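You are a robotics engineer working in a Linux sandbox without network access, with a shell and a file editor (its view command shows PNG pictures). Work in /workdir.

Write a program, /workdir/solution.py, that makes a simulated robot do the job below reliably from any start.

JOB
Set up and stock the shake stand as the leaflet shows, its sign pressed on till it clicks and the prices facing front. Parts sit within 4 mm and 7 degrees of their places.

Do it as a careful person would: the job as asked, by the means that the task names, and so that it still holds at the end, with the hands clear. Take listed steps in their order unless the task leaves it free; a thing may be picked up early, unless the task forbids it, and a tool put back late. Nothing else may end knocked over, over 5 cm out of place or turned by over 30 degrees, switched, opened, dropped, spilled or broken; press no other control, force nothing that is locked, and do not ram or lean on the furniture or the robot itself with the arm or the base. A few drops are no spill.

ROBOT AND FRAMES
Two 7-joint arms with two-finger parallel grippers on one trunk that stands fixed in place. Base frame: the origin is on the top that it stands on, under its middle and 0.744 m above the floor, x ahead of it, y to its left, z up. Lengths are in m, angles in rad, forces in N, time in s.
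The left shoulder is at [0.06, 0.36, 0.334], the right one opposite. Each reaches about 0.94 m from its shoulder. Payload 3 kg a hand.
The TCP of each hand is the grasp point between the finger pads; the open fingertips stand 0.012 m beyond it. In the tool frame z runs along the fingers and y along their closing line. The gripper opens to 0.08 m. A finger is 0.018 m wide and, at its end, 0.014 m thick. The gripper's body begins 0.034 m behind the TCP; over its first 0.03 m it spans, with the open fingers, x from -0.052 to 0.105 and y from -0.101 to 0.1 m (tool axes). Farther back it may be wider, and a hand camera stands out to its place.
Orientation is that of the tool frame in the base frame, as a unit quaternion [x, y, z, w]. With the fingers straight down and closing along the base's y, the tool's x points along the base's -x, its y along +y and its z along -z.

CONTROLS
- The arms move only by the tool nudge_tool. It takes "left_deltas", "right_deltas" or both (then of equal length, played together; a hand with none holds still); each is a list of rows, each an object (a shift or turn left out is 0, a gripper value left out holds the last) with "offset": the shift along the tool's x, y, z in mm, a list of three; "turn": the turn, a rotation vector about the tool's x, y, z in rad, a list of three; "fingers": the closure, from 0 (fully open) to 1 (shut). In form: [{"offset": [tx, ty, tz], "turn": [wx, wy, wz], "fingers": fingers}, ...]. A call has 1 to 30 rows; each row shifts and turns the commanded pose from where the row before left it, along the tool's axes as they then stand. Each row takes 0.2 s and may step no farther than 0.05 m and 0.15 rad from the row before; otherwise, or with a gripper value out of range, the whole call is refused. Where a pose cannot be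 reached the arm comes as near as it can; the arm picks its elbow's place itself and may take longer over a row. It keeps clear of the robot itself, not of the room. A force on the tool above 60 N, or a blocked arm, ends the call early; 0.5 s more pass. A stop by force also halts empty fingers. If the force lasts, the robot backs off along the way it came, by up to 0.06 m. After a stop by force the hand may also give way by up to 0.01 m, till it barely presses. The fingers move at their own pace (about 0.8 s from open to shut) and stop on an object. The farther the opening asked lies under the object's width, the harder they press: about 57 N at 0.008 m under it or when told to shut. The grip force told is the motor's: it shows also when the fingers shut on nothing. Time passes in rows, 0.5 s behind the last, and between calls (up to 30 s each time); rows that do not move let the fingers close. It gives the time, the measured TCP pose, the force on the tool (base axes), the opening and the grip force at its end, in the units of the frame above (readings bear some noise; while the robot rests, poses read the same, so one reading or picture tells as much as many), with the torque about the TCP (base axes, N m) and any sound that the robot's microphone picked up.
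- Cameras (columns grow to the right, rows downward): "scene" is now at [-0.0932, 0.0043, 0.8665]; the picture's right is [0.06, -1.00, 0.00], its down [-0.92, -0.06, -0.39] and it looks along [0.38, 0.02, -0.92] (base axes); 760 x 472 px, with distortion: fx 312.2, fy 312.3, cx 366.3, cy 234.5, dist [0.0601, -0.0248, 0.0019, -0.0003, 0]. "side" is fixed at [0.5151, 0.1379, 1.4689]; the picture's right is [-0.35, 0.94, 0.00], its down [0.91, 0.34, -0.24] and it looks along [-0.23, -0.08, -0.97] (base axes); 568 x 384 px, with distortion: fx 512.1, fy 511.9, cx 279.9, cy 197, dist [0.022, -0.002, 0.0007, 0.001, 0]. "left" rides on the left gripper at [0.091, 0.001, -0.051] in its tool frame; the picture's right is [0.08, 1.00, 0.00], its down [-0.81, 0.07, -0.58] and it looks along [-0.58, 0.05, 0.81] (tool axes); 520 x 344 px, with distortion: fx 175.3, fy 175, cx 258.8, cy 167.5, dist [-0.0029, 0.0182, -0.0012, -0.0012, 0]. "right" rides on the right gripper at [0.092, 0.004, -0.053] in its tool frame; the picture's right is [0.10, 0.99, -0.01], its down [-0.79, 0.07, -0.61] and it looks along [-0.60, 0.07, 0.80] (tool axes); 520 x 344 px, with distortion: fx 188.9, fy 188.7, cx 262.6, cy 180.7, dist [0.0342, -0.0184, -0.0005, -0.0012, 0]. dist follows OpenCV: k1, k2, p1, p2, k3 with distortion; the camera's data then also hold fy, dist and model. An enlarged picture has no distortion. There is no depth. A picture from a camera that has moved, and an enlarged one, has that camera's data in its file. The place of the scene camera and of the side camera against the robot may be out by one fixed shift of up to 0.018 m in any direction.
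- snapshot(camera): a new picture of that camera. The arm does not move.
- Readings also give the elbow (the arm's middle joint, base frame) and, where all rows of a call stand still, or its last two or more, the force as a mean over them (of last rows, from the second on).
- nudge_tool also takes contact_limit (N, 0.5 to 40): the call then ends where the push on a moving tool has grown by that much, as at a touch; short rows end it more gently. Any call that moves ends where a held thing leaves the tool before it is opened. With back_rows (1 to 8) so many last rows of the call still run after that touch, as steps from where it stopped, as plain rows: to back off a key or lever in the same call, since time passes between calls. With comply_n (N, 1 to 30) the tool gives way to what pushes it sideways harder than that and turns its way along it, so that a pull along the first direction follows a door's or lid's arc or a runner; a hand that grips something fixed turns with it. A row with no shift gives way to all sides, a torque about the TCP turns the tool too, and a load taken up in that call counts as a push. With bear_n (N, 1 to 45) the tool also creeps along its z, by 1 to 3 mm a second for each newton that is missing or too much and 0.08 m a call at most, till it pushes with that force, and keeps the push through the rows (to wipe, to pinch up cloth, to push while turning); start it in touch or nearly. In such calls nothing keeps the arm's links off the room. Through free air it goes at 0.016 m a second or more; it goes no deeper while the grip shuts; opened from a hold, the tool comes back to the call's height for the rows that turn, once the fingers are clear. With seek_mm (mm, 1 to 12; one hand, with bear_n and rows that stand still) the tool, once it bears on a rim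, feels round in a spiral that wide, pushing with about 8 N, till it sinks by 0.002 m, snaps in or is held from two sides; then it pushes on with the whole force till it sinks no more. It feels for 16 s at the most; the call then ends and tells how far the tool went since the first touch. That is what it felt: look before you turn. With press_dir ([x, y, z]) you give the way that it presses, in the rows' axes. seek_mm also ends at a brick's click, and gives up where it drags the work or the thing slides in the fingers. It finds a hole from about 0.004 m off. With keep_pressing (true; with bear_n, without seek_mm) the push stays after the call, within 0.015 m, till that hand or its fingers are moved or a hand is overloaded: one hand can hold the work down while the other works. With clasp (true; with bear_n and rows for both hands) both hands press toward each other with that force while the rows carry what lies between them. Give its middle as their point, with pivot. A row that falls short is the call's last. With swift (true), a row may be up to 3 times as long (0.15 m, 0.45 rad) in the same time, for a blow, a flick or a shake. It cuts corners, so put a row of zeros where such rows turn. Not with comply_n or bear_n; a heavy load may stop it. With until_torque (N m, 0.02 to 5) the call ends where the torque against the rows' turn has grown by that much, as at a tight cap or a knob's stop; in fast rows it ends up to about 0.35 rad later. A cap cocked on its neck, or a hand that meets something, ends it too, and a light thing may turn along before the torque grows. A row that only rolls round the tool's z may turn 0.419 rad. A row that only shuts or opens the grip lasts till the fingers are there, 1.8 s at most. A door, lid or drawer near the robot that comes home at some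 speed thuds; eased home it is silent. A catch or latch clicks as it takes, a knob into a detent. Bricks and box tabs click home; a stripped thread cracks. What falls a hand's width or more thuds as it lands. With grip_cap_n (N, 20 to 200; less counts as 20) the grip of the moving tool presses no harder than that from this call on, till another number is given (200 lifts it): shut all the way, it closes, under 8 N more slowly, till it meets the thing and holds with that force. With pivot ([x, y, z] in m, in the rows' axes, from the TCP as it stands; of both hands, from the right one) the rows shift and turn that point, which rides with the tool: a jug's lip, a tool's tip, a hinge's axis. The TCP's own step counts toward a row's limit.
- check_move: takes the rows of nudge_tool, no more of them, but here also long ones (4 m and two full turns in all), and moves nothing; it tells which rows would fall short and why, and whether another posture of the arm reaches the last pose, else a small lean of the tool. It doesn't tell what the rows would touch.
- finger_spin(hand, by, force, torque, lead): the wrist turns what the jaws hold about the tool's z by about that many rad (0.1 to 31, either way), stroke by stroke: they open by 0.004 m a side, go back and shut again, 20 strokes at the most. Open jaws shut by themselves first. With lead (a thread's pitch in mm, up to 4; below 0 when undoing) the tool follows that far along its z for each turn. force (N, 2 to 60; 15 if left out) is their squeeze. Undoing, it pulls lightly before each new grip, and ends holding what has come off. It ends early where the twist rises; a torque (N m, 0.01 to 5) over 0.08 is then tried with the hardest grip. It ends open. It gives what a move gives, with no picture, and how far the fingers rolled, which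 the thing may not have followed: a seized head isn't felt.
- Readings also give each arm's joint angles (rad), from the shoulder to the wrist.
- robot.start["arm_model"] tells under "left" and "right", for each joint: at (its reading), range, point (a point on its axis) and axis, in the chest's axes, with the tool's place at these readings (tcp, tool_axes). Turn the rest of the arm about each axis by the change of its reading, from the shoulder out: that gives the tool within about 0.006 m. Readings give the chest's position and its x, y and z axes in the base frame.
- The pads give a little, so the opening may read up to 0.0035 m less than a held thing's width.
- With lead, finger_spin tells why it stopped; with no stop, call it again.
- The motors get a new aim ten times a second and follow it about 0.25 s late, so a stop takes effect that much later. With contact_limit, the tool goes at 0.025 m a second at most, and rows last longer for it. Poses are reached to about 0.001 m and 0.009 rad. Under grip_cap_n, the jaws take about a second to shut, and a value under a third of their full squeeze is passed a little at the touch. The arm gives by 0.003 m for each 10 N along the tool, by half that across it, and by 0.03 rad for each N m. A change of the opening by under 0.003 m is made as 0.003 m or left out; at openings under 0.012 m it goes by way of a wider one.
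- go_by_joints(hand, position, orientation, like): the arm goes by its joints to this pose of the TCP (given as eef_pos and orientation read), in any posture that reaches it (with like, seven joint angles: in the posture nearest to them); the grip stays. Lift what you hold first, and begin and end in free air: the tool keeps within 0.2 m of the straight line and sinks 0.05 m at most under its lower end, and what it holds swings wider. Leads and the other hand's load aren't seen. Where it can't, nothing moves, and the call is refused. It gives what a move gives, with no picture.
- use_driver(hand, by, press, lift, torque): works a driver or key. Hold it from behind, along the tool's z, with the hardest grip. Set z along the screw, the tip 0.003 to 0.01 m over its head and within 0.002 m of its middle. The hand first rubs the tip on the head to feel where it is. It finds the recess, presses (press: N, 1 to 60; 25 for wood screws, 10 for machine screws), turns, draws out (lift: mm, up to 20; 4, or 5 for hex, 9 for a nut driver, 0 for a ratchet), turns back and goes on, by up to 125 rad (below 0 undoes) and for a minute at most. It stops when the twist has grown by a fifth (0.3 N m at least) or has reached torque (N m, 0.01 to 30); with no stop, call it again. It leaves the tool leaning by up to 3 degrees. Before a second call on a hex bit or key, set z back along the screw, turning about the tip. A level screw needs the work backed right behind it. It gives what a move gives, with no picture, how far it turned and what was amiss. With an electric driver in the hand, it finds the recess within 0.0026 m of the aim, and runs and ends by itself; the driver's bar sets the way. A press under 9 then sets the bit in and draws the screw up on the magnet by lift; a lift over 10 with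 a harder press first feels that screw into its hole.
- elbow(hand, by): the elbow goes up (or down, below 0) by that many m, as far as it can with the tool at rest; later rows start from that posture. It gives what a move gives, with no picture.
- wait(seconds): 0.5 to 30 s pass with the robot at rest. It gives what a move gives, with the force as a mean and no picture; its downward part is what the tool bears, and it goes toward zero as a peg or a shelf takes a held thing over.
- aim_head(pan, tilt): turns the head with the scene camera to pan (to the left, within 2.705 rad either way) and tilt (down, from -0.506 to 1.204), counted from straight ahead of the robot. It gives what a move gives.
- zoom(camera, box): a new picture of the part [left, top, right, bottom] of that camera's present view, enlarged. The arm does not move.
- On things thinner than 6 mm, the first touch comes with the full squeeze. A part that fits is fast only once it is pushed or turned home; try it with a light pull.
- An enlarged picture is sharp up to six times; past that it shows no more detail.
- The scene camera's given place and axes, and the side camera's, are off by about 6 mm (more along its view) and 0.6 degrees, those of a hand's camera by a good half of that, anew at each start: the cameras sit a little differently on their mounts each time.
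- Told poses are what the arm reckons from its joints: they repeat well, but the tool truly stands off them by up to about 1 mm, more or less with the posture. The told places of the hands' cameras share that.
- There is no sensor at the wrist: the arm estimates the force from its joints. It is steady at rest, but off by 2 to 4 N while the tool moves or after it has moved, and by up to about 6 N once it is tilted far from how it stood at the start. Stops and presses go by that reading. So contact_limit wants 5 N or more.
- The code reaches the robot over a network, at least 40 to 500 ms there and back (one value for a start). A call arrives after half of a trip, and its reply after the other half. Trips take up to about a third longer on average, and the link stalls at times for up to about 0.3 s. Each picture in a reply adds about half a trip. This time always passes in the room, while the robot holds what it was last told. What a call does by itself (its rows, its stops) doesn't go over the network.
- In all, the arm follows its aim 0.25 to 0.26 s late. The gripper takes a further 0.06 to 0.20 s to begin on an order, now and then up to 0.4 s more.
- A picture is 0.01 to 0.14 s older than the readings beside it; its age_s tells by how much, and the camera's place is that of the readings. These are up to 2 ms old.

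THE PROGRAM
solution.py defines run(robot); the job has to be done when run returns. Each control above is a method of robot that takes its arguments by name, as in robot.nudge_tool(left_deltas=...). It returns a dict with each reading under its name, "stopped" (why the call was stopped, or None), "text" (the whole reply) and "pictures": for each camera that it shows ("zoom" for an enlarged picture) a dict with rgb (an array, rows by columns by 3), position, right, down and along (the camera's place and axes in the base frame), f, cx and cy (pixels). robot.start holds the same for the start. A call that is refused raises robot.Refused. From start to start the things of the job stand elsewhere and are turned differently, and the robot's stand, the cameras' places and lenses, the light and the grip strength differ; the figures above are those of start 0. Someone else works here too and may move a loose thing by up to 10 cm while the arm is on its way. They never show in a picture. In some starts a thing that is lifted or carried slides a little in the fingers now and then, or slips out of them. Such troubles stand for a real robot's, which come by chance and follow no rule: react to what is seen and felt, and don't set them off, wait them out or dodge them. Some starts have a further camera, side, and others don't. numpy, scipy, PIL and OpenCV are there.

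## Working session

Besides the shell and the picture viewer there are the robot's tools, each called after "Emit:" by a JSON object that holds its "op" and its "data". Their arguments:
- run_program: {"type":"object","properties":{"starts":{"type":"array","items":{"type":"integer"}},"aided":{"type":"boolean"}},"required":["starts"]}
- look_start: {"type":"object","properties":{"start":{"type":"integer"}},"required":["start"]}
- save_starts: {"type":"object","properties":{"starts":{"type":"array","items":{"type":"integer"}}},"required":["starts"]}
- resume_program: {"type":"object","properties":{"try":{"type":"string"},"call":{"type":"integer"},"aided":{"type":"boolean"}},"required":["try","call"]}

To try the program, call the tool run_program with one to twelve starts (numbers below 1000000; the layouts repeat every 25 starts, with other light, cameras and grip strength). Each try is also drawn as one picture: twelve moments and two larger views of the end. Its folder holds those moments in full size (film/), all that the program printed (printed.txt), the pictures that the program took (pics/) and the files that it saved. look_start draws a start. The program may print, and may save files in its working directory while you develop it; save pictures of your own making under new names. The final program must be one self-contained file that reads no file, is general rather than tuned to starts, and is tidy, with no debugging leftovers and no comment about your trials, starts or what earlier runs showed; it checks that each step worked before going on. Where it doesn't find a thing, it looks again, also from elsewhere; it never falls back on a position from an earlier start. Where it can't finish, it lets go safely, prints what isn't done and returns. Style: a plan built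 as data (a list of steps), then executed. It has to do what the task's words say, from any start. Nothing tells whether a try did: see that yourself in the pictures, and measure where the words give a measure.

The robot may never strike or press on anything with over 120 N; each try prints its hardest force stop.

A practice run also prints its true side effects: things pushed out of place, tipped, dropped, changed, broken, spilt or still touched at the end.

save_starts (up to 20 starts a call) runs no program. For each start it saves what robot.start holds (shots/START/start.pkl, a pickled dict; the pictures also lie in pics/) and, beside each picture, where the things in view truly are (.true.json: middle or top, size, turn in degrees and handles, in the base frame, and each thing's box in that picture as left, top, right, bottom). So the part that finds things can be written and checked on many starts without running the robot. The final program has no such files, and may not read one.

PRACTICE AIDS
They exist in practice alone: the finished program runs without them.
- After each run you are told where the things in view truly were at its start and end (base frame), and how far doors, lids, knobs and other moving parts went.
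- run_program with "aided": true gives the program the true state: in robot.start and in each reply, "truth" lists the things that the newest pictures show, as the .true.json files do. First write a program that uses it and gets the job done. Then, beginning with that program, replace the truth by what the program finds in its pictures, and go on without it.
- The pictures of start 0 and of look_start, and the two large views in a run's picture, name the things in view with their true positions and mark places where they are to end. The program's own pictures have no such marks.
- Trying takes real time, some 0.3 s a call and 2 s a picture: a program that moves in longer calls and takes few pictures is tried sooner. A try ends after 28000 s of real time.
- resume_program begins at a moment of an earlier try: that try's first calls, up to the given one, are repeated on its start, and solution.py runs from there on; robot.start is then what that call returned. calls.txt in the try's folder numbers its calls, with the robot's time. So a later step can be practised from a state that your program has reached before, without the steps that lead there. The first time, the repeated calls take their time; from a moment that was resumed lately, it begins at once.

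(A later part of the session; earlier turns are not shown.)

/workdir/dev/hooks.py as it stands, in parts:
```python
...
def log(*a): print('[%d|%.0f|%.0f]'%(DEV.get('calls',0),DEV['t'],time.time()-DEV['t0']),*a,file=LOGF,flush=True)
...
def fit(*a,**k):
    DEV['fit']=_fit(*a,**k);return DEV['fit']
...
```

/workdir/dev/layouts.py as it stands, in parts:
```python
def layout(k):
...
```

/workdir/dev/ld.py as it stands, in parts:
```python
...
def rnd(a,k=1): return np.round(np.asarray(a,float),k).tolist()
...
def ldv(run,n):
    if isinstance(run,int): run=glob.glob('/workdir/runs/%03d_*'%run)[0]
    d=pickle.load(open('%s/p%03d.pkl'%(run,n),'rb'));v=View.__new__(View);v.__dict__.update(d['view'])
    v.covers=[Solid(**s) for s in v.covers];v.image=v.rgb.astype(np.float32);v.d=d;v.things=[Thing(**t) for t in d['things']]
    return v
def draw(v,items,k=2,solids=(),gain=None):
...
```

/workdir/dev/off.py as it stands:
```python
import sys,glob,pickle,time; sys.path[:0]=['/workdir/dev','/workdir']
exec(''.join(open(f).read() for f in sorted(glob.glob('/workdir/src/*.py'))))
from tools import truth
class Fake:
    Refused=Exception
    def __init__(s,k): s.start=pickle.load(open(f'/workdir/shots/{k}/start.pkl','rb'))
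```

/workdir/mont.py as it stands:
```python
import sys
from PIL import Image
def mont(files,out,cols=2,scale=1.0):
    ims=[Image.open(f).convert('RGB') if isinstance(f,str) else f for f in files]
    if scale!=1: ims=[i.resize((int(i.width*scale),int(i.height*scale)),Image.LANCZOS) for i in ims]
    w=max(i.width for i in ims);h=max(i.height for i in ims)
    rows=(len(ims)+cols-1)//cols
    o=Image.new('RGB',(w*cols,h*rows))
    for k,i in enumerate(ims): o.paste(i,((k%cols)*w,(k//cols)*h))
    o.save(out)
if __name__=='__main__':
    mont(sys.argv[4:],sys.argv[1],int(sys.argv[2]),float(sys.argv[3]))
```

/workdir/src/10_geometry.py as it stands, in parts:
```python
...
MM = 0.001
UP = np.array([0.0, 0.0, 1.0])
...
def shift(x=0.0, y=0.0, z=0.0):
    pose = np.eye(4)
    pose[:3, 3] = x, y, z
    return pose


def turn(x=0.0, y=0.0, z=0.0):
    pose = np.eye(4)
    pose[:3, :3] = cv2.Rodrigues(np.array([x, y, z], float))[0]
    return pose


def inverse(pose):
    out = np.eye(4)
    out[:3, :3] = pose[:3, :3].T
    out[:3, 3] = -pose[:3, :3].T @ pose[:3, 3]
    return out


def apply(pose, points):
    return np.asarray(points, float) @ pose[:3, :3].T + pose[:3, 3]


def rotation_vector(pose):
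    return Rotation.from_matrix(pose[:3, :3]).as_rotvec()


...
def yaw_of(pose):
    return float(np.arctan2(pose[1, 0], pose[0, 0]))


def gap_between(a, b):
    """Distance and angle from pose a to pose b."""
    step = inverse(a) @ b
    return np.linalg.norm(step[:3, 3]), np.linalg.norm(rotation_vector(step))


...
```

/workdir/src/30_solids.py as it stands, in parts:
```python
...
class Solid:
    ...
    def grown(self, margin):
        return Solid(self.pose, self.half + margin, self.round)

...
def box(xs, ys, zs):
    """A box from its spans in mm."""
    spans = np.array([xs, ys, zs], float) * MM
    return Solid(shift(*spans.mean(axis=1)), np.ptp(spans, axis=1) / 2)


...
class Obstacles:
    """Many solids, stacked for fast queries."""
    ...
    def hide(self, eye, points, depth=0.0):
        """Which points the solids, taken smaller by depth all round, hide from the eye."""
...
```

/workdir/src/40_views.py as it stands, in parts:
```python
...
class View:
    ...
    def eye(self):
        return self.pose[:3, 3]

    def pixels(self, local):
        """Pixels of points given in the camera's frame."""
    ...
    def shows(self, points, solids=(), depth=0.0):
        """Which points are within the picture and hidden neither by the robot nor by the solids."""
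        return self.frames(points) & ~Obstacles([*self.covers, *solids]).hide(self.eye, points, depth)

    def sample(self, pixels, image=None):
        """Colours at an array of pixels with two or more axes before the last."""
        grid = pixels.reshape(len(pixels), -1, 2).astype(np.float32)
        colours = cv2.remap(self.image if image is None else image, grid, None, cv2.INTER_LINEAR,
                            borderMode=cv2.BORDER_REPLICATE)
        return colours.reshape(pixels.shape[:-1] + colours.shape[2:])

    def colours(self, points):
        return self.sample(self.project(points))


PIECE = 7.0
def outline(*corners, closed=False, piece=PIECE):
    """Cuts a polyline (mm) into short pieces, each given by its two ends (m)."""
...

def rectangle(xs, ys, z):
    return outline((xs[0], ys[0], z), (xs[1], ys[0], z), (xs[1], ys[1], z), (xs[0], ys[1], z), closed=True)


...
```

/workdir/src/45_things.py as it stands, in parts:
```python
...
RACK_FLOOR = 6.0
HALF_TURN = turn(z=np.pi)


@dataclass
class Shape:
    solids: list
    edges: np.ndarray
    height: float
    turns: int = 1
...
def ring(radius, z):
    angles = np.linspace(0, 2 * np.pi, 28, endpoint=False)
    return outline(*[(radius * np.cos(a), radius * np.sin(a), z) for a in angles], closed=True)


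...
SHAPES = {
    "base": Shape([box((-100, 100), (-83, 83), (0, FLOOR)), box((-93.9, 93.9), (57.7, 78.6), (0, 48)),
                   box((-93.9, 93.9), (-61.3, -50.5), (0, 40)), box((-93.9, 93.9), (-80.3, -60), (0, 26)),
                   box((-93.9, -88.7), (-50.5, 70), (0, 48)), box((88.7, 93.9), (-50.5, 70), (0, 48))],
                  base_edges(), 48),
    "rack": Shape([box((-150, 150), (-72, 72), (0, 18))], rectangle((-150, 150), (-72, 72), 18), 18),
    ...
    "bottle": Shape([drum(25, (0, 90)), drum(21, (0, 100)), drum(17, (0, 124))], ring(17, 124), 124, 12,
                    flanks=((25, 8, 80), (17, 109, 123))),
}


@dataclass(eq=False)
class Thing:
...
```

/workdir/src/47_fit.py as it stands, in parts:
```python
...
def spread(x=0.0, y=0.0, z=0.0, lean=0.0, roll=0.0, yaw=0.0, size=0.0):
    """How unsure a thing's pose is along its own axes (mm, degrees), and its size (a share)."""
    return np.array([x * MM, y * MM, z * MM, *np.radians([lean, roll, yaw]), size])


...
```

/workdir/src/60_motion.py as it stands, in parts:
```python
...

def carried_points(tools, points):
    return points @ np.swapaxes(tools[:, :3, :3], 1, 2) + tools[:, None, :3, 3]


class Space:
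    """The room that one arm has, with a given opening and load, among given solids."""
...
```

View /workdir/v/a.png

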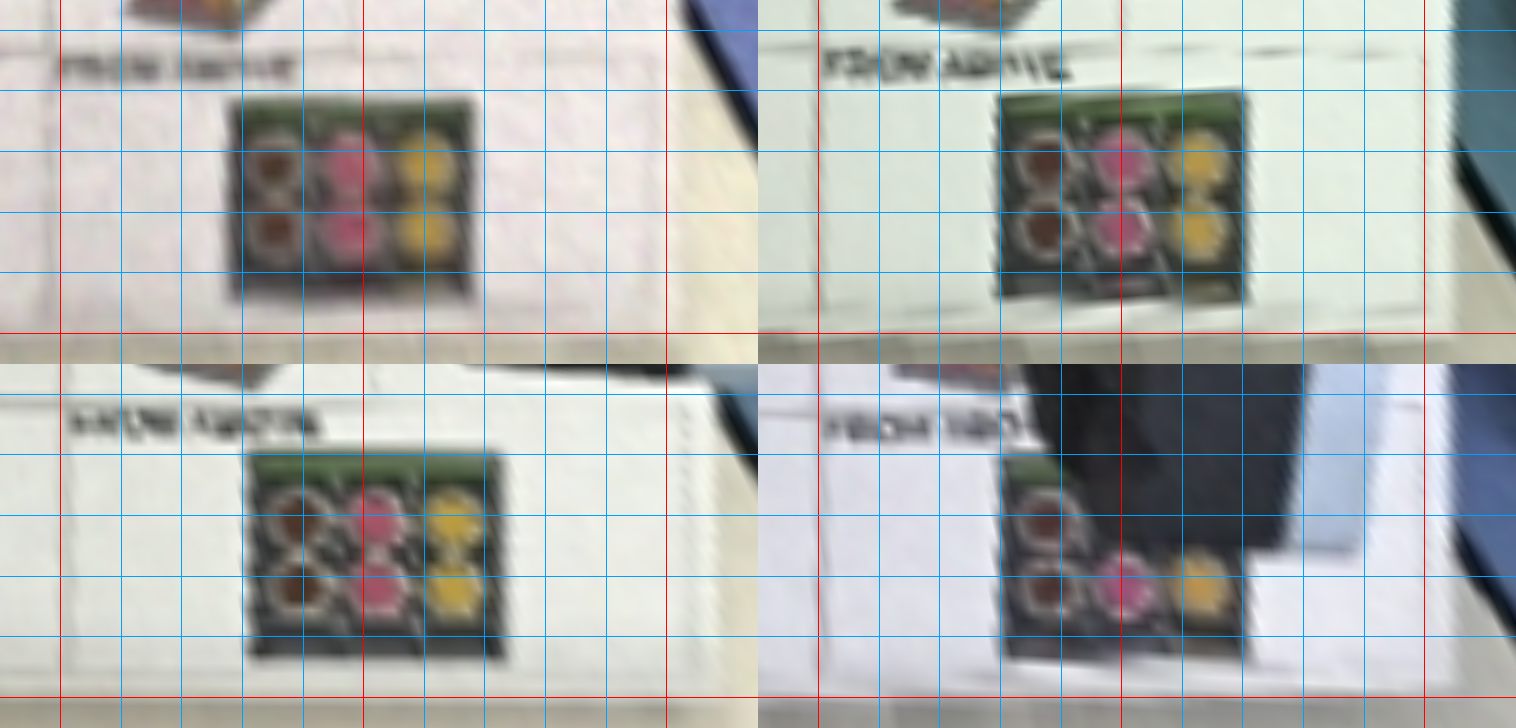

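```bash
cd /workdir && python - <<'E'
import re
p='src/40_views.py';s=open(p).read()
s=s.replace('''def rectangle(xs, ys, z):
    return outline((xs[0], ys[0], z), (xs[1], ys[0], z), (xs[1], ys[1], z), (xs[0], ys[1], z), closed=True)
''','''def rectangle(xs, ys, z, piece=PIECE):
    corners = (xs[0], ys[0], z), (xs[1], ys[0], z), (xs[1], ys[1], z), (xs[0], ys[1], z)
    return outline(*corners, closed=True, piece=piece)
''')
open(p,'w').write(s)
E
cat > src/48_find.py <<'E'


# ---------------------------------------------------------------------------
# Finding things anywhere on the table by their tones
# ---------------------------------------------------------------------------

TONES = ("dark", "pale", "warm", "green")
WORK_AREA = np.array([(0.0, 0.72), (-0.85, 0.8)])


def grid(xs, ys, zs):
    return np.stack(np.meshgrid(xs, ys, zs, indexing="ij"), axis=-1).reshape(-1, 3)


def log_colour(view, points, solids=()):
    """The logarithm of the middle colour of those points that the view shows, or None."""
    points = points[view.shows(points, solids, 1.5 * MM)]
    return np.log(np.median(view.colours(points[:, None])[:, 0], axis=0) + 8) if len(points) else None


def bare_table(view):
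    return log_colour(view, grid(np.linspace(0.1, 0.5, 21), np.linspace(-0.45, 0.45, 45), [0.0]))


def tones(view, solids=()):
    """How dark, pale, warm and green each pixel is against the table; zero where the solids or the robot show."""
    red, green, blue = np.moveaxis(np.log(cv2.GaussianBlur(view.image, (0, 0), 0.8) + 8) - bare_table(view), 2, 0)
    layers = np.dstack([np.clip(-(red + green + blue) / 2.1, 0, 1), np.clip(blue / 0.25, -1, 1),
                        np.clip((red - np.minimum(green, blue)) / 0.35, -0.2, 1),
                        np.clip((green - np.maximum(red, blue)) / 0.15, 0, 1)])
    columns, rows = view.size // 4
    rays = view.rays(grid(np.arange(rows), np.arange(columns), [0])[:, 1::-1] * 4 + 1.5)
    ground = view.eye + rays * (view.eye[2] / np.maximum(-rays[:, 2:], 0.05))
    free = ~Obstacles([*view.covers, *solids]).hide(view.eye, ground).reshape(rows, columns)
    return np.float32(layers * cv2.resize(np.float32(free), view.size.tolist())[..., None])


def marks(*groups):
    """Points and their weights for each tone, from groups of (tone, weight in all, pieces of outline)."""
    return np.array([(*piece.mean(axis=0), *(weight / len(pieces) * (tone == name) for name in TONES))
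                     for tone, weight, pieces in groups for piece in pieces])


def frame(x, y, z, piece=35):
    return rectangle((-x, x), (-y, y), z, piece)


MARKS = {
    "base": marks(("dark", 0.8, frame(86, 72, 28)), ("dark", 0.2, frame(45, 35, 20)),
                  ("dark", -1, frame(116, 102, 20))),
    "rack": marks(("warm", 0.8, frame(142, 64, 14)), ("warm", -0.8, frame(168, 90, 10)),
                  ("green", 0.3, frame(80, 2, 45))),
    "bottle": marks(("warm", 0.7, ring(9, 120)[::4]), ("warm", 0.3, outline((0, 0, 20), (0, 0, 55))),
                    ("warm", -0.7, ring(28, 124)[::2]), ("warm", -0.3, ring(45, 35)[::3])),
    "leaflet": marks(("pale", 0.7, apply(SHEET, rectangle((-200, 200), (8, 290), 0, 45))),
                     ("pale", -0.35, apply(SHEET, rectangle((-225, 225), (-15, 312), 0, 45))),
                     ("pale", -0.35, apply(SHEET, rectangle((70, 132), (20, 70), 0, 25)))),
}


def placings(values, height):
    """Matrices that stand a shape on the table, from rows of x, y, yaw and size."""
    x, y, yaw, size = values.T
    matrices = np.tile(np.eye(4), (len(values), 1, 1))
    matrices[:, :3, :3] = Rotation.from_rotvec(np.outer(yaw, UP)).as_matrix() * size[:, None, None]
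    matrices[:, 0, 3], matrices[:, 1, 3], matrices[:, 2, 3] = x, y, height
    return matrices


def hunt(views, kind, height, scale, size_spread=0.0, solids=(), count=1):
    """The likeliest places of upright things of a kind, clear of the solids: (likeness, pose, size), best first."""
    points, weights = MARKS[kind][:, :3], MARKS[kind][:, 3:]
    layers = [np.pad(tones(view, solids)[1:-1, 1:-1], ((1, 1), (1, 1), (0, 0))) for view in views]

    def likeness(values):
        placed = placings(values, height)
        return sum((view.sample(view.pixels(carried_points(inverse(view.pose) @ placed, points)), layer)
                    * weights).sum(axis=(1, 2)) for view, layer in zip(views, layers)) / len(views)

    reach = np.abs(points[:, :2]).max(axis=0).min()
    step, turning = reach / 5, SHAPES[kind].turns <= 2
    values = grid(*(np.arange(*span, step) for span in WORK_AREA), np.arange(0, 2 * np.pi, 0.3) if turning else [0])
    values = np.c_[values, np.full(len(values), scale)]
    scores = np.concatenate([likeness(part) for part in np.array_split(values, len(values) // 2000 + 1)])
    chance, found = np.random.default_rng(0), []
    for _ in range(count):
        best = values[np.argsort(-scores)[:40]]
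        for share in np.geomspace(1, 0.1, 5):
            tries = np.repeat(best, 20, axis=0)
            tries += chance.normal(size=tries.shape) * share * [step, step, 0.2 * turning, size_spread]
            tries[:, 3] = np.clip(tries[:, 3], scale - 3 * size_spread, scale + 3 * size_spread)
            best = tries[np.argsort(-likeness(tries))[:40]]
        x, y, yaw, size = best[0]
        found.append((likeness(best[:1])[0], shift(x, y, height) @ turn(z=yaw), size))
        scores[np.hypot(values[:, 0] - x, values[:, 1] - y) < reach] = -np.inf
    return found
E
python - <<'E'
p='/workdir/src/45_things.py';s=open(p).read()
s=s.replace('''HALF_TURN = turn(z=np.pi)
''','''HALF_TURN = turn(z=np.pi)

# The leaflet's sheet (x to the right, y up the page), its drawing from above, and the caps in that.
SHEET = shift(0, -0.0975, 0.006) @ turn(x=np.radians(60))
DRAWING = ((60, 142), (11, 79.5))
DRAWN_LANES = (75.5, 100.7, 126)
DRAWN_ROWS = {"back": 56.5, "front": 35}
''')
s=s.replace('''                    flanks=((25, 8, 80), (17, 109, 123))),
''','''                    flanks=((25, 8, 80), (17, 109, 123))),
    "leaflet": Shape([box((-210, 210), (0, 297), (-150, -0.5)).placed(SHEET)],
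                     apply(SHEET, np.concatenate([rectangle((-210, 210), (0, 297), 0, 20), rectangle(*DRAWING, 0)])),
                     265),
''')
open(p,'w').write(s)
p='/workdir/src/60_motion.py';s=open(p).read()
cp='''def carried_points(tools, points):
    return points @ np.swapaxes(tools[:, :3, :3], 1, 2) + tools[:, None, :3, 3]


'''
s=s.replace(cp,'');open(p,'w').write(s)
p='/workdir/src/10_geometry.py';s=open(p).read()
s=s.replace('def rotation_vector','''def carried_points(poses, points):
    """The points as each of many poses carries them."""
    return points @ np.swapaxes(poses[:, :3, :3], 1, 2) + poses[:, None, :3, 3]


def rotation_vector''');open(p,'w').write(s)
E
cat > dev/t13.py <<'E'
exec(open('/workdir/dev/ld.py').read());exec(open('/workdir/dev/layouts.py').read())
for run in sorted(glob.glob('runs/02[01]_*')):
    k=int(run.split('start')[1]);l=layout(k%25)
    V=[ldv(run,n) for n in(1,2,3,4)];S=[];out=[]
    L=l['leaflet'];T=dict(base=l['base'],rack=l['rack'],leaflet=shift(*L['centre'][:2],0)@turn(z=np.radians(L['yaw'])))
    for kind in('base','rack','leaflet'):
        t=time.time();F=hunt(V,kind,-0.005,1,0.03,S,2);c,P,s=F[0];d=inverse(T[kind])@P
        out.append('%s %.2f/%.2f %s %.0f %.2f %.1fs'%(kind[:2],c,F[1][0],rnd(d[:2,3]/MM,0),(np.degrees(yaw_of(d))+90)%180-90,s/(L['size'][0]/.42 if kind=='leaflet' else l['s']),time.time()-t))
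        S+=[x.placed(P,s).grown(0.004) for x in SHAPES[kind].solids]
    t=time.time();F=hunt(V,'bottle',-0.005,1,0.03,S,8)
    print(k,*out,sep=' | ');print('     ',' '.join('%.2f:%.0f'%(c,min(gap_between(P,b)[0] for b in l['bottles'])/MM) for c,P,s in F),'%.1fs'%(time.time()-t),flush=True)
E
python dev/t13.py
```

```text
100 | ba 0.84/0.59 [2.0, 5.0] 1 1.04 2.8s | ra 0.70/0.56 [14.0, -1.0] -0 0.97 4.5s | le 0.37/0.56 [-215.0, 1.0] -28 1.08 3.7s
      0.74:9 0.68:4 0.65:3 0.33:354 0.31:8 0.29:338 0.28:366 0.22:292 2.0s
101 | ba 0.85/0.57 [3.0, -1.0] 2 1.05 3.5s | ra 0.65/0.47 [16.0, 4.0] 0 0.97 5.1s | le 0.53/0.40 [4.0, -10.0] -1 0.94 5.8s
      0.73:10 0.66:4 0.63:13 0.49:4 0.45:11 0.44:8 0.31:487 0.31:426 1.1s
102 | ba 0.84/0.37 [-4.0, -3.0] -1 1.03 2.8s | ra 0.76/0.72 [14.0, -15.0] -1 0.94 3.9s | le 0.68/0.45 [3.0, -3.0] -2 0.98 5.6s
      0.80:5 0.72:6 0.68:5 0.64:8 0.60:6 0.57:9 0.36:434 0.27:413 0.8s
103 | ba 0.81/0.68 [-6.0, 4.0] 2 1.07 3.2s | ra 0.51/0.35 [14.0, 0.0] 1 0.94 4.5s | le 0.82/0.48 [2.0, -6.0] -0 0.96 3.5s
      0.74:5 0.70:11 0.66:7 0.65:8 0.64:6 0.64:4 0.33:412 0.29:427 1.2s
104 | ba 0.86/0.46 [-1.0, 3.0] -1 1.07 1.9s | ra 0.79/0.58 [10.0, 4.0] 0 0.97 4.1s | le 0.66/0.48 [0.0, -8.0] -1 0.94 4.3s
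      0.78:3 0.75:6 0.75:3 0.78:6 0.68:12 0.67:2 0.37:437 0.27:519 1.5s
105 | ba 0.84/0.43 [-3.0, 3.0] -2 1.04 2.9s | ra 0.67/0.53 [7.0, 0.0] 0 0.99 4.2s | le 0.61/0.36 [3.0, -9.0] -1 0.93 4.2s
      0.65:3 0.63:3 0.56:3 0.51:14 0.47:3 0.40:6 0.30:882 0.28:1051 1.1s
106 | ba 0.81/0.32 [-0.0, 10.0] 1 1.05 1.8s | ra 0.72/0.54 [17.0, 3.0] -2 0.97 4.4s | le 0.83/0.46 [1.0, -4.0] -1 1.00 4.7s
      0.76:6 0.74:6 0.71:5 0.69:8 0.69:6 0.49:3 0.37:362 0.30:52 1.2s
107 | ba 0.75/0.62 [-2.0, 2.0] 0 1.03 3.4s | ra 0.63/0.46 [11.0, 5.0] -1 0.97 5.5s | le 0.90/0.44 [-1.0, 4.0] -1 1.02 4.3s
      0.82:3 0.81:3 0.76:7 0.74:5 0.69:3 0.45:3 0.41:421 0.34:465 1.1s
108 | ba 0.84/0.59 [-3.0, 8.0] -0 1.03 2.6s | ra 0.65/0.47 [17.0, -0.0] -0 0.95 5.9s | le 0.64/0.47 [1.0, -14.0] 1 0.93 5.5s
      0.76:5 0.71:3 0.68:6 0.59:1 0.57:5 0.42:465 0.34:14 0.35:456 1.5s
109 | ba 0.78/0.66 [6.0, 7.0] -1 1.00 3.0s | ra 0.54/0.44 [14.0, 6.0] -0 0.96 5.7s | le 0.82/0.46 [-0.0, 2.0] -2 1.00 5.0s
      0.75:6 0.71:9 0.71:10 0.67:5 0.65:8 0.61:7 0.49:334 0.64:14 1.0s
110 | ba 0.75/0.49 [-4.0, 1.0] 0 1.04 2.5s | ra 0.50/0.38 [16.0, 5.0] -1 0.91 5.5s | le 0.39/0.38 [31.0, -146.0] 43 1.07 5.2s
      0.58:6 0.56:6 0.53:5 0.34:361 0.34:141 0.31:5 0.23:333 0.30:387 1.1s
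111 | ba 0.76/0.69 [-2.0, -2.0] -2 1.04 3.0s | ra 0.78/0.61 [10.0, -0.0] -1 0.98 6.2s | le 0.59/0.37 [7.0, -4.0] -1 0.98 6.0s
      0.74:5 0.72:7 0.70:11 0.67:4 0.59:10 0.51:3 0.33:419 0.28:351 1.2s
```

```bash
cd /workdir && cat > dev/t14.py <<'E'
exec(open('/workdir/dev/ld.py').read());exec(open('/workdir/dev/layouts.py').read())
ims=[]
for run,n in(('021_start110',3),('020_start100',3),('021_start108',1)):
    v=ldv('runs/'+run,n);t=tones(v)
    ims+=[draw(v,[],1),Image.fromarray(np.uint8(t[...,1]*127+128)),Image.fromarray(np.uint8(np.clip(t[...,[2,3,0]],0,1)*255))]
mont(ims,'v/a.png',3)
E
python dev/t14.py
```

```text
(no output)
```

View /workdir/v/a.png

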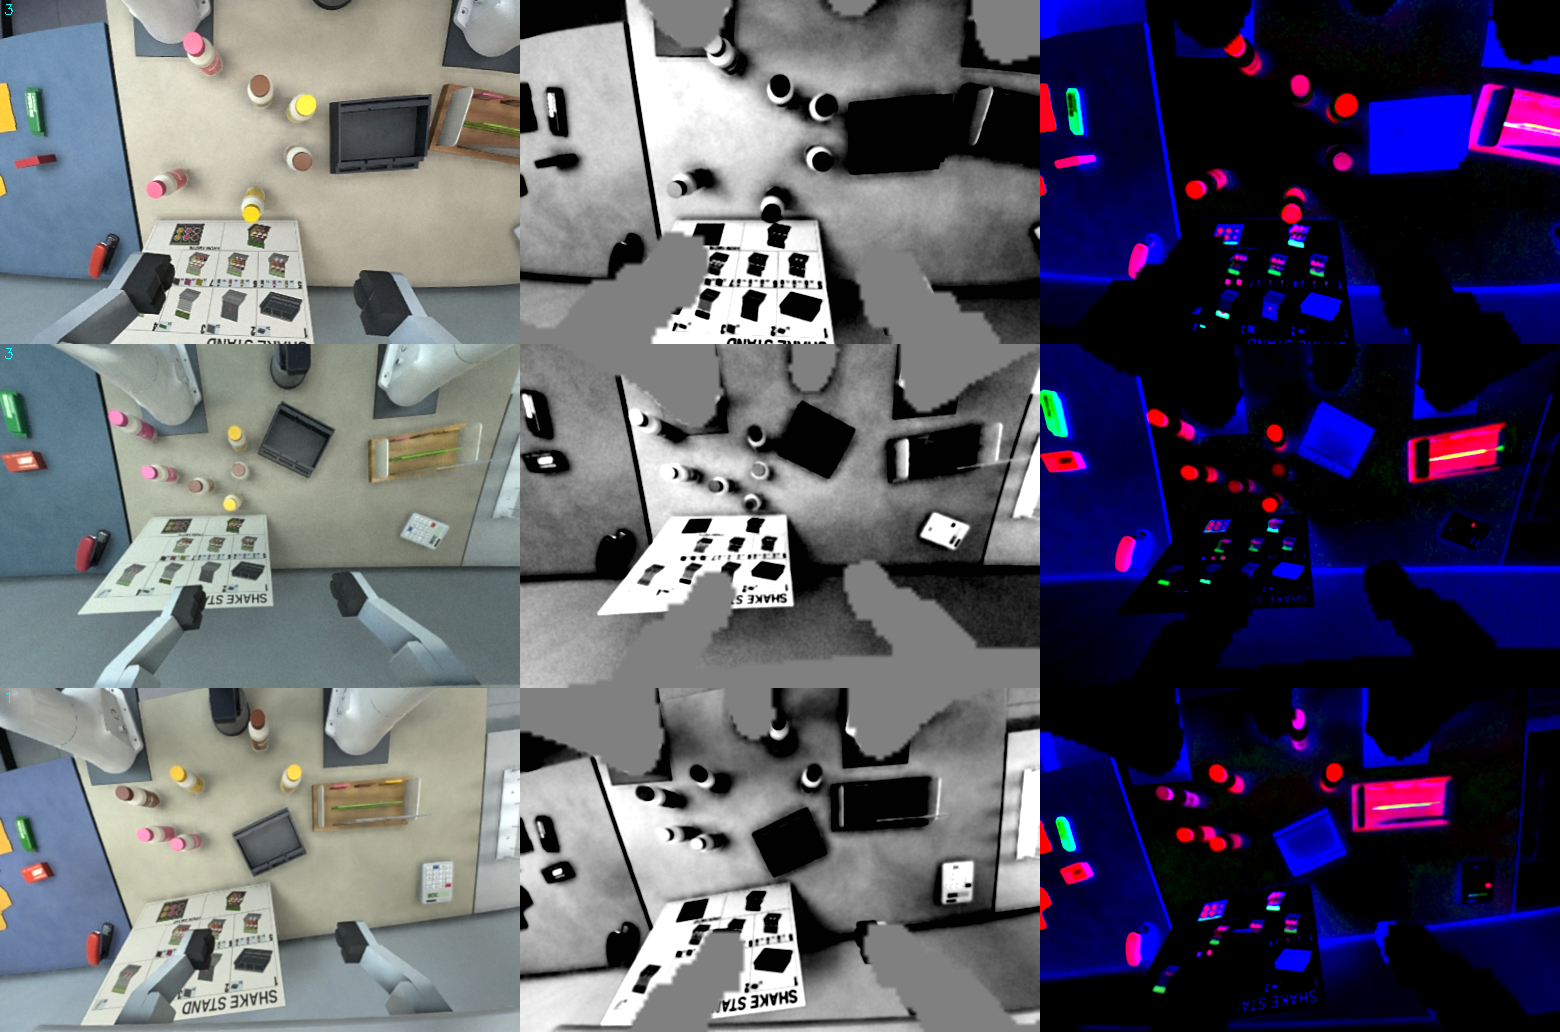

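```bash
cd /workdir && python - <<'E'
p='/workdir/src/48_find.py';s=open(p).read()
a=s.index('    "leaflet": marks(');b=s.index('}\n\n\ndef placings')
s=s[:a]+'''    "leaflet": marks(("pale", 0.4, apply(SHEET, rectangle((-198, 198), (8, 262), 0, 55))),
                     ("dark", -0.6, apply(SHEET, rectangle((-198, 198), (8, 262), 0, 55))),
                     ("pale", -0.3, apply(SHEET, rectangle((-225, 225), (-15, 312), 0, 55))),
                     ("dark", 0.4, apply(SHEET, rectangle((70, 132), (20, 70), 0, 25))),
                     ("dark", 0.1, apply(SHEET, rectangle((-120, -90), (25, 55), 0, 30))),
                     ("dark", 0.2, apply(SHEET, rectangle((-180, -130), (200, 225), 0, 25)))),
'''+s[b:]
s=s.replace('''    return found
''','''    return sorted(found, key=lambda place: -place[0])
''')
s=s.replace("np.hypot(values[:, 0] - x, values[:, 1] - y) < reach]","np.hypot(values[:, 0] - x, values[:, 1] - y) < 1.1 * reach]")
open(p,'w').write(s)
E
cat > dev/t13.py <<'E'
exec(open('/workdir/dev/ld.py').read());exec(open('/workdir/dev/layouts.py').read())
for run in sorted(glob.glob('runs/02[01]_*')):
    k=int(run.split('start')[1]);l=layout(k%25)
    V=[ldv(run,n) for n in(1,2,3,4)];S=[];out=[]
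    L=l['leaflet'];T=dict(base=l['base'],rack=l['rack'],leaflet=shift(*L['centre'][:2],0)@turn(z=np.radians(L['yaw'])))
    for kind in('base','rack','leaflet'):
        t=time.time();F=hunt(V,kind,-0.005,1,0.03*(kind=='leaflet'),S,3);c,P,s=F[0]
        if kind!='base':
            f=fit(V,SHAPES[kind],P,s,spread(8,8,3,0,0,2,0.04));P,s=f.pose,f.scale
        d=inverse(T[kind])@P
        out.append('%s %.2f/%.2f %s %.0f %.2f sh%.2f'%(kind[:2],c,F[1][0],rnd(d[:2,3]/MM,0),(np.degrees(yaw_of(d))+90)%180-90,s/(L['size'][0]/.42 if kind=='leaflet' else l['s']),0 if kind=='base' else f.share))
        S+=[x.placed(P,s).grown(0.004) for x in SHAPES[kind].solids]
    t=time.time();F=hunt(V,'bottle',-0.005,1,0.03,S,9)
    def sh(P,s):
        fs=[fit([v],SHAPES['bottle'],P,s,spread(4,4,3)) for v in V];return np.mean([f.share for f in fs if f.matches] or [0])
    print(k,*out,sep=' | ');print('     ',' '.join('%.2f/%.2f/%.2f:%.0f'%(c,sh(P,s),fit(V,SHAPES['bottle'],P,s,spread(4,4,3)).share,min(gap_between(P,b)[0] for b in l['bottles'])/MM) for c,P,s in F),'%.1fs'%(time.time()-t),flush=True)
E
python dev/t13.py
```

```text
100 | ba 0.83/0.48 [0.0, 5.0] -0 1.06 sh0.00 | ra 0.59/0.42 [3.0, -6.0] -0 1.01 sh0.93 | le 0.89/0.38 [0.0, 1.0] 1 1.00 sh0.87
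      0.76/0.92/0.82:3 0.72/0.95/0.81:10 0.67/0.87/0.76:5 0.65/0.86/0.72:3 0.52/0.93/0.90:4 0.43/0.78/0.85:10 0.33/0.34/0.26:354 0.29/0.38/0.40:338 0.26/0.51/0.47:60 3.7s
101 | ba 0.77/0.53 [-3.0, -2.0] 0 1.00 sh0.00 | ra 0.64/0.57 [-0.0, -2.0] 0 1.02 sh0.79 | le 0.73/0.37 [5.0, -3.0] -0 0.99 sh0.90
      0.73/0.91/0.64:10 0.66/0.96/0.92:5 0.63/0.76/0.65:13 0.48/0.89/0.89:4 0.45/0.92/0.79:11 0.44/0.79/0.64:8 0.31/0.50/0.46:426 0.31/0.45/0.33:487 0.18/0.54/0.47:371 3.3s
102 | ba 0.81/0.38 [-4.0, -4.0] -1 1.01 sh0.00 | ra 0.68/0.50 [2.0, -14.0] 0 0.98 sh0.67 | le 0.82/0.35 [3.0, -10.0] 0 0.99 sh0.82
      0.80/0.90/0.62:5 0.72/0.92/0.73:6 0.68/0.95/0.74:5 0.68/0.90/0.69:6 0.60/0.96/0.69:6 0.57/0.86/0.65:9 0.36/0.38/0.44:434 0.27/0.46/0.42:412 0.24/0.44/0.43:329 3.2s
103 | ba 0.79/0.28 [1.0, 5.0] 5 1.01 sh0.00 | ra 0.45/0.32 [-1.0, -3.0] 0 1.01 sh0.83 | le 0.85/0.39 [-0.0, -0.0] -0 1.00 sh1.00
      0.74/0.83/0.88:6 0.70/0.94/0.94:11 0.66/0.81/0.79:7 0.65/0.88/0.84:8 0.64/0.94/0.91:6 0.64/0.85/0.91:4 0.33/0.44/0.39:413 0.29/0.46/0.44:429 0.22/0.28/0.31:479 3.2s
104 | ba 0.75/0.49 [-9.0, 3.0] -0 0.99 sh0.00 | ra 0.78/0.58 [-1.0, -1.0] -0 1.04 sh0.85 | le 0.75/0.37 [2.0, -1.0] -0 1.00 sh0.97
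      0.79/0.68/0.69:6 0.78/0.91/0.91:3 0.75/0.81/0.82:6 0.75/0.92/0.94:3 0.72/0.89/0.93:10 0.67/0.72/0.68:2 0.37/0.47/0.31:437 0.27/0.71/0.62:522 0.22/0.36/0.34:52 3.0s
105 | ba 0.79/0.48 [-3.0, 4.0] -2 1.08 sh0.00 | ra 0.55/0.53 [-8.0, -11.0] -0 0.92 sh0.78 | le 0.60/0.31 [5.0, -0.0] -0 0.99 sh0.92
      0.65/0.82/0.73:3 0.63/0.90/0.88:3 0.56/0.97/0.86:3 0.51/0.65/0.58:14 0.47/0.92/0.80:3 0.40/0.74/0.79:8 0.30/0.64/0.62:881 0.28/0.51/0.43:1050 0.23/0.48/0.46:1013 2.7s
106 | ba 0.74/0.65 [-0.0, 12.0] 1 0.98 sh0.00 | ra 0.72/0.52 [11.0, 13.0] -0 1.01 sh0.73 | le 0.62/0.29 [3.0, -4.0] 0 1.00 sh0.94
      0.76/0.92/0.91:6 0.74/0.95/0.67:6 0.71/0.83/0.70:5 0.69/0.89/0.87:6 0.69/0.80/0.82:8 0.49/0.66/0.72:4 0.37/0.37/0.33:362 0.30/0.47/0.45:52 0.28/0.41/0.27:87 4.5s
107 | ba 0.62/0.54 [-18.0, 4.0] 1 0.94 sh0.00 | ra 0.61/0.42 [4.0, -7.0] 0 0.94 sh0.88 | le 0.88/0.36 [-0.0, 3.0] -0 1.01 sh0.92
      0.82/0.92/0.90:4 0.81/0.95/0.93:3 0.76/0.90/0.88:6 0.74/0.94/0.93:5 0.69/0.89/0.86:3 0.46/0.87/0.86:5 0.41/0.36/0.28:422 0.34/0.42/0.37:465 0.30/0.22/0.24:351 3.2s
108 | ba 0.84/0.49 [-3.0, 8.0] 0 1.04 sh0.00 | ra 0.54/0.41 [6.0, -4.0] 0 0.98 sh0.73 | le 0.76/0.37 [3.0, -6.0] 1 1.00 sh0.83
      0.76/0.91/0.80:5 0.71/0.89/0.78:3 0.68/0.92/0.73:6 0.59/0.89/0.71:1 0.57/0.90/0.73:6 0.42/0.38/0.31:465 0.34/0.32/0.23:456 0.34/0.76/0.63:14 0.30/0.28/0.28:326 3.2s
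109 | ba 0.77/0.31 [-0.0, 7.0] 2 1.03 sh0.00 | ra 0.48/0.44 [3.0, -0.0] -0 1.01 sh0.83 | le 0.81/0.35 [4.0, 4.0] -1 1.01 sh0.97
      0.75/0.89/0.91:6 0.74/0.91/0.92:7 0.71/0.94/0.68:10 0.67/0.88/0.73:5 0.65/0.94/0.85:8 0.61/0.94/0.84:7 0.52/0.65/0.81:12 0.49/0.57/0.39:334 0.39/0.53/0.50:55 2.8s
110 | ba 0.72/0.53 [-10.0, 2.0] -1 0.98 sh0.00 | ra 0.48/0.34 [11.0, -3.0] -0 0.95 sh0.83 | le 0.72/0.34 [-2.0, 0.0] 0 1.00 sh0.94
      0.78/0.88/0.65:12 0.63/0.86/0.63:4 0.61/0.84/0.72:10 0.61/0.88/0.83:6 0.57/0.85/0.60:6 0.53/0.87/0.63:4 0.37/0.41/0.42:318 0.34/0.38/0.36:360 0.30/0.40/0.40:386 2.9s
111 | ba 0.60/0.57 [4.0, 1.0] -0 0.96 sh0.00 | ra 0.77/0.62 [8.0, -3.0] -1 1.03 sh0.86 | le 0.59/0.32 [4.0, -4.0] 0 1.00 sh1.00
      0.74/0.90/0.86:5 0.72/0.88/0.82:7 0.69/0.83/0.85:12 0.67/0.84/0.76:4 0.59/0.88/0.81:10 0.51/0.83/0.78:3 0.33/0.53/0.37:419 0.28/0.44/0.31:351 0.23/0.36/0.38:60 4.4s
```

```bash
cd /workdir && ls runs | tr '\n' ' '; for f in runs/01[2-7]*/log.txt; do echo == $f; awk '/\] sign /{p=1} /\] divider /{p=0} p' $f | cut -c1-170 | grep -v "shut\|carried"; done | head -90
```

```text
002_start0 003_start0 004_start0 006_start0 007_start5 008_start5 009_start5 010_start5 011_start5 012_start5 013_start5 014_start5 015_start5 016_start5 017_start5 018_start1 018_start2 018_start3 018_start6 019_start0 019_start10 019_start11 019_start2 019_start27 019_start28 019_start30 019_start31 019_start4 019_start7 019_start8 019_start9 020_start100 021_start101 021_start102 021_start103 021_start104 021_start105 021_start106 021_start107 021_start108 021_start109 021_start110 021_start111 == runs/013_start5/log.txt
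== runs/014_start5/log.txt
== runs/015_start5/log.txt
== runs/016_start5/log.txt
== runs/017_start5/log.txt
[68|129|114] sign (0, 71.55, 152.4) (np.float64(0.290450768663677), 'left') 0.5s
[73|137|119]   measure sign [18] True 0.97 moved [-1.2, 2.4, 0.3] [2.4, -0.0, -0.1] TRUE [0.6, -0.0, -0.4] yaw -0.1 tilt 0
[83|150|132]   in hand TRUE [0.8, 0.2, 0.1] yaw 0.4 tilt 0
[83|150|132]   measure sign [19] True 0.97 moved [1.6, 0.4, -1.0] [-0.0, -0.1, -0.0] TRUE [-0.7, -0.2, 1.1] yaw 0.4 tilt 0
[84|150|133]   measure base [20] True 0.91 moved [-0.4, -0.0, 0.0] [0.0, 0.0, 0.0] TRUE [0.7, 1.0, 0.0] yaw 0.4 tilt 0
[84|150|133]   measure panel [19] True 0.88 moved [-0.2, 0.2, 0.0] [0.1, -0.0, -0.1] TRUE [0.4, 0.3, -1.0] yaw 0.6 tilt 0
[86|155|137]    err [0.4, 0.6, -0.1] [0.4, -2.8, 5.5]
[87|156|138]    err [-0.2, -0.4, 0.1] [0.4, -2.8, -4.5]
[88|159|141]    ! nudge_tool stopped in row 9 (left hand): the force on the tool changed by as much as was asked; the commanded pose now li snap
[88|159|141]    down open 0.0036 grip 28.2 F [-0.2, 2.3, 0.8] M [-0.09, 0.09, 0.05]
[88|159|141]    left over [0.7 0.3 1.4]
[89|162|145]    pressed open 0.0036 grip 28.0 F [-7.1, 23.1, 42.9] M [-0.21, 0.34, -0.05]
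[89|162|145]    left over [ 0.1 -1.3 -0.4]
[92|166|149]   measure sign [21] True 0.84 moved [0.0, 1.8, 0.4] [-0.4, 0.0, 0.3] TRUE [0.6, -0.5, 0.6] yaw 0.3 tilt 1
```

```bash
cd /workdir && for f in runs/018*/log.txt; do echo == $f; awk '/\] sign /{p=1} /\] divider /{p=0} p' $f | cut -c1-200 | grep  "down\|left over\|pressed\|snap"; done | sed 's/the force on the tool changed by as much as was asked; the commanded pose now li//' | head -50; grep -h "left over" runs/018_start[36]/log.txt | cut -d']' -f2 | tr '\n' ' '; tail -3 runs/019_start27/printed.txt; grep -h "left the tool" runs/019*/log.txt | head -3
```

```text
== runs/018_start1/log.txt
[87|149|154]    down open 0.0039 grip 25.7 F [0.0, 0.8, 1.8] M [-0.14, 0.06, -0.09]
[87|149|154]    left over [ 1.2 -0.3  6.3]
[88|152|158]    pressed open 0.0039 grip 26.1 F [-3.9, 3.3, 44.5] M [0.0, 0.22, -0.09]
[88|152|158]    left over [2.1 4.9 5.3]
== runs/018_start2/log.txt
[85|160|153]    ! nudge_tool stopped in row 5 (left hand):  snap
[85|160|153]    down open 0.004 grip 45.1 F [-0.5, -0.9, -1.4] M [0.02, -0.06, 0.18]
[85|160|153]    left over [ 0.2 -0.1  0.3]
[86|163|157]    pressed open 0.004 grip 45.0 F [-14.0, 2.1, 44.6] M [0.18, 0.22, 0.2]
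[86|163|157]    left over [ 1.4 -1.7  0.2]
== runs/018_start3/log.txt
[91|168|162]    down open 0.0039 grip 49.0 F [-0.7, -0.3, 3.8] M [-0.12, -0.03, 0.07]
[91|168|162]    left over [ 0.6 -0.4  1.1]
[92|171|165]    ! nudge_tool  snap
[92|171|165]    pressed open 0.0039 grip 48.7 F [-15.1, 0.1, 45.6] M [0.2, 0.22, 0.27]
[92|171|165]    left over [ 1.6 -2.4 -0.1]
== runs/018_start6/log.txt
[85|158|151]    ! nudge_tool stopped in row 5 (left hand):  snap
[85|158|151]    down open 0.004 grip 58.1 F [-0.5, 0.1, 0.5] M [-0.13, 0.19, 0.11]
[85|158|151]    left over [-0.6  0.7  1.1]
[86|161|155]    pressed open 0.004 grip 58.1 F [-13.0, 12.2, 44.8] M [0.22, 0.33, 0.07]
[86|161|155]    left over [-0.8  1.2  1. ]
    left over [0.  0.6 0.      left over [ 0.6 -0.4  1.1     left over [ 1.6 -2.4 -0.1     left over [0.2 0.9 0.3     left over [-0.2 -0.2 -0.1     left over [ 0.1 -0.3  0.2     left over [ 0.5 -0.3  0.5     left over [ 0.5 -0.1  0.5     left over [ 0.1 -0.1  0.4     left over [-0.1  0.3  9.4     left over [ 0.3 -0.4 -0.1     left over [-0.6  0.7  1.1     left over [-0.8  1.2  1.      left over [-0.3 -0.2  0.9     left over [-0.  -0.5 -0.      left over [-0.1 -0.3  0.5     left over [-0.1  0.1  0.3     left over [-0.3 -0.4  0.6     left over [-0.3 -0.7  0.9     left over [-0.8 -0.2  6.9     left over [ 0.3 -0.5  0.5     left over [-0.1 -0.9 -0.  [115|199|193]    ! nudge_tool stopped in row 4 (left hand): the held thing left the tool; the commanded pose is now the measured one thud
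```

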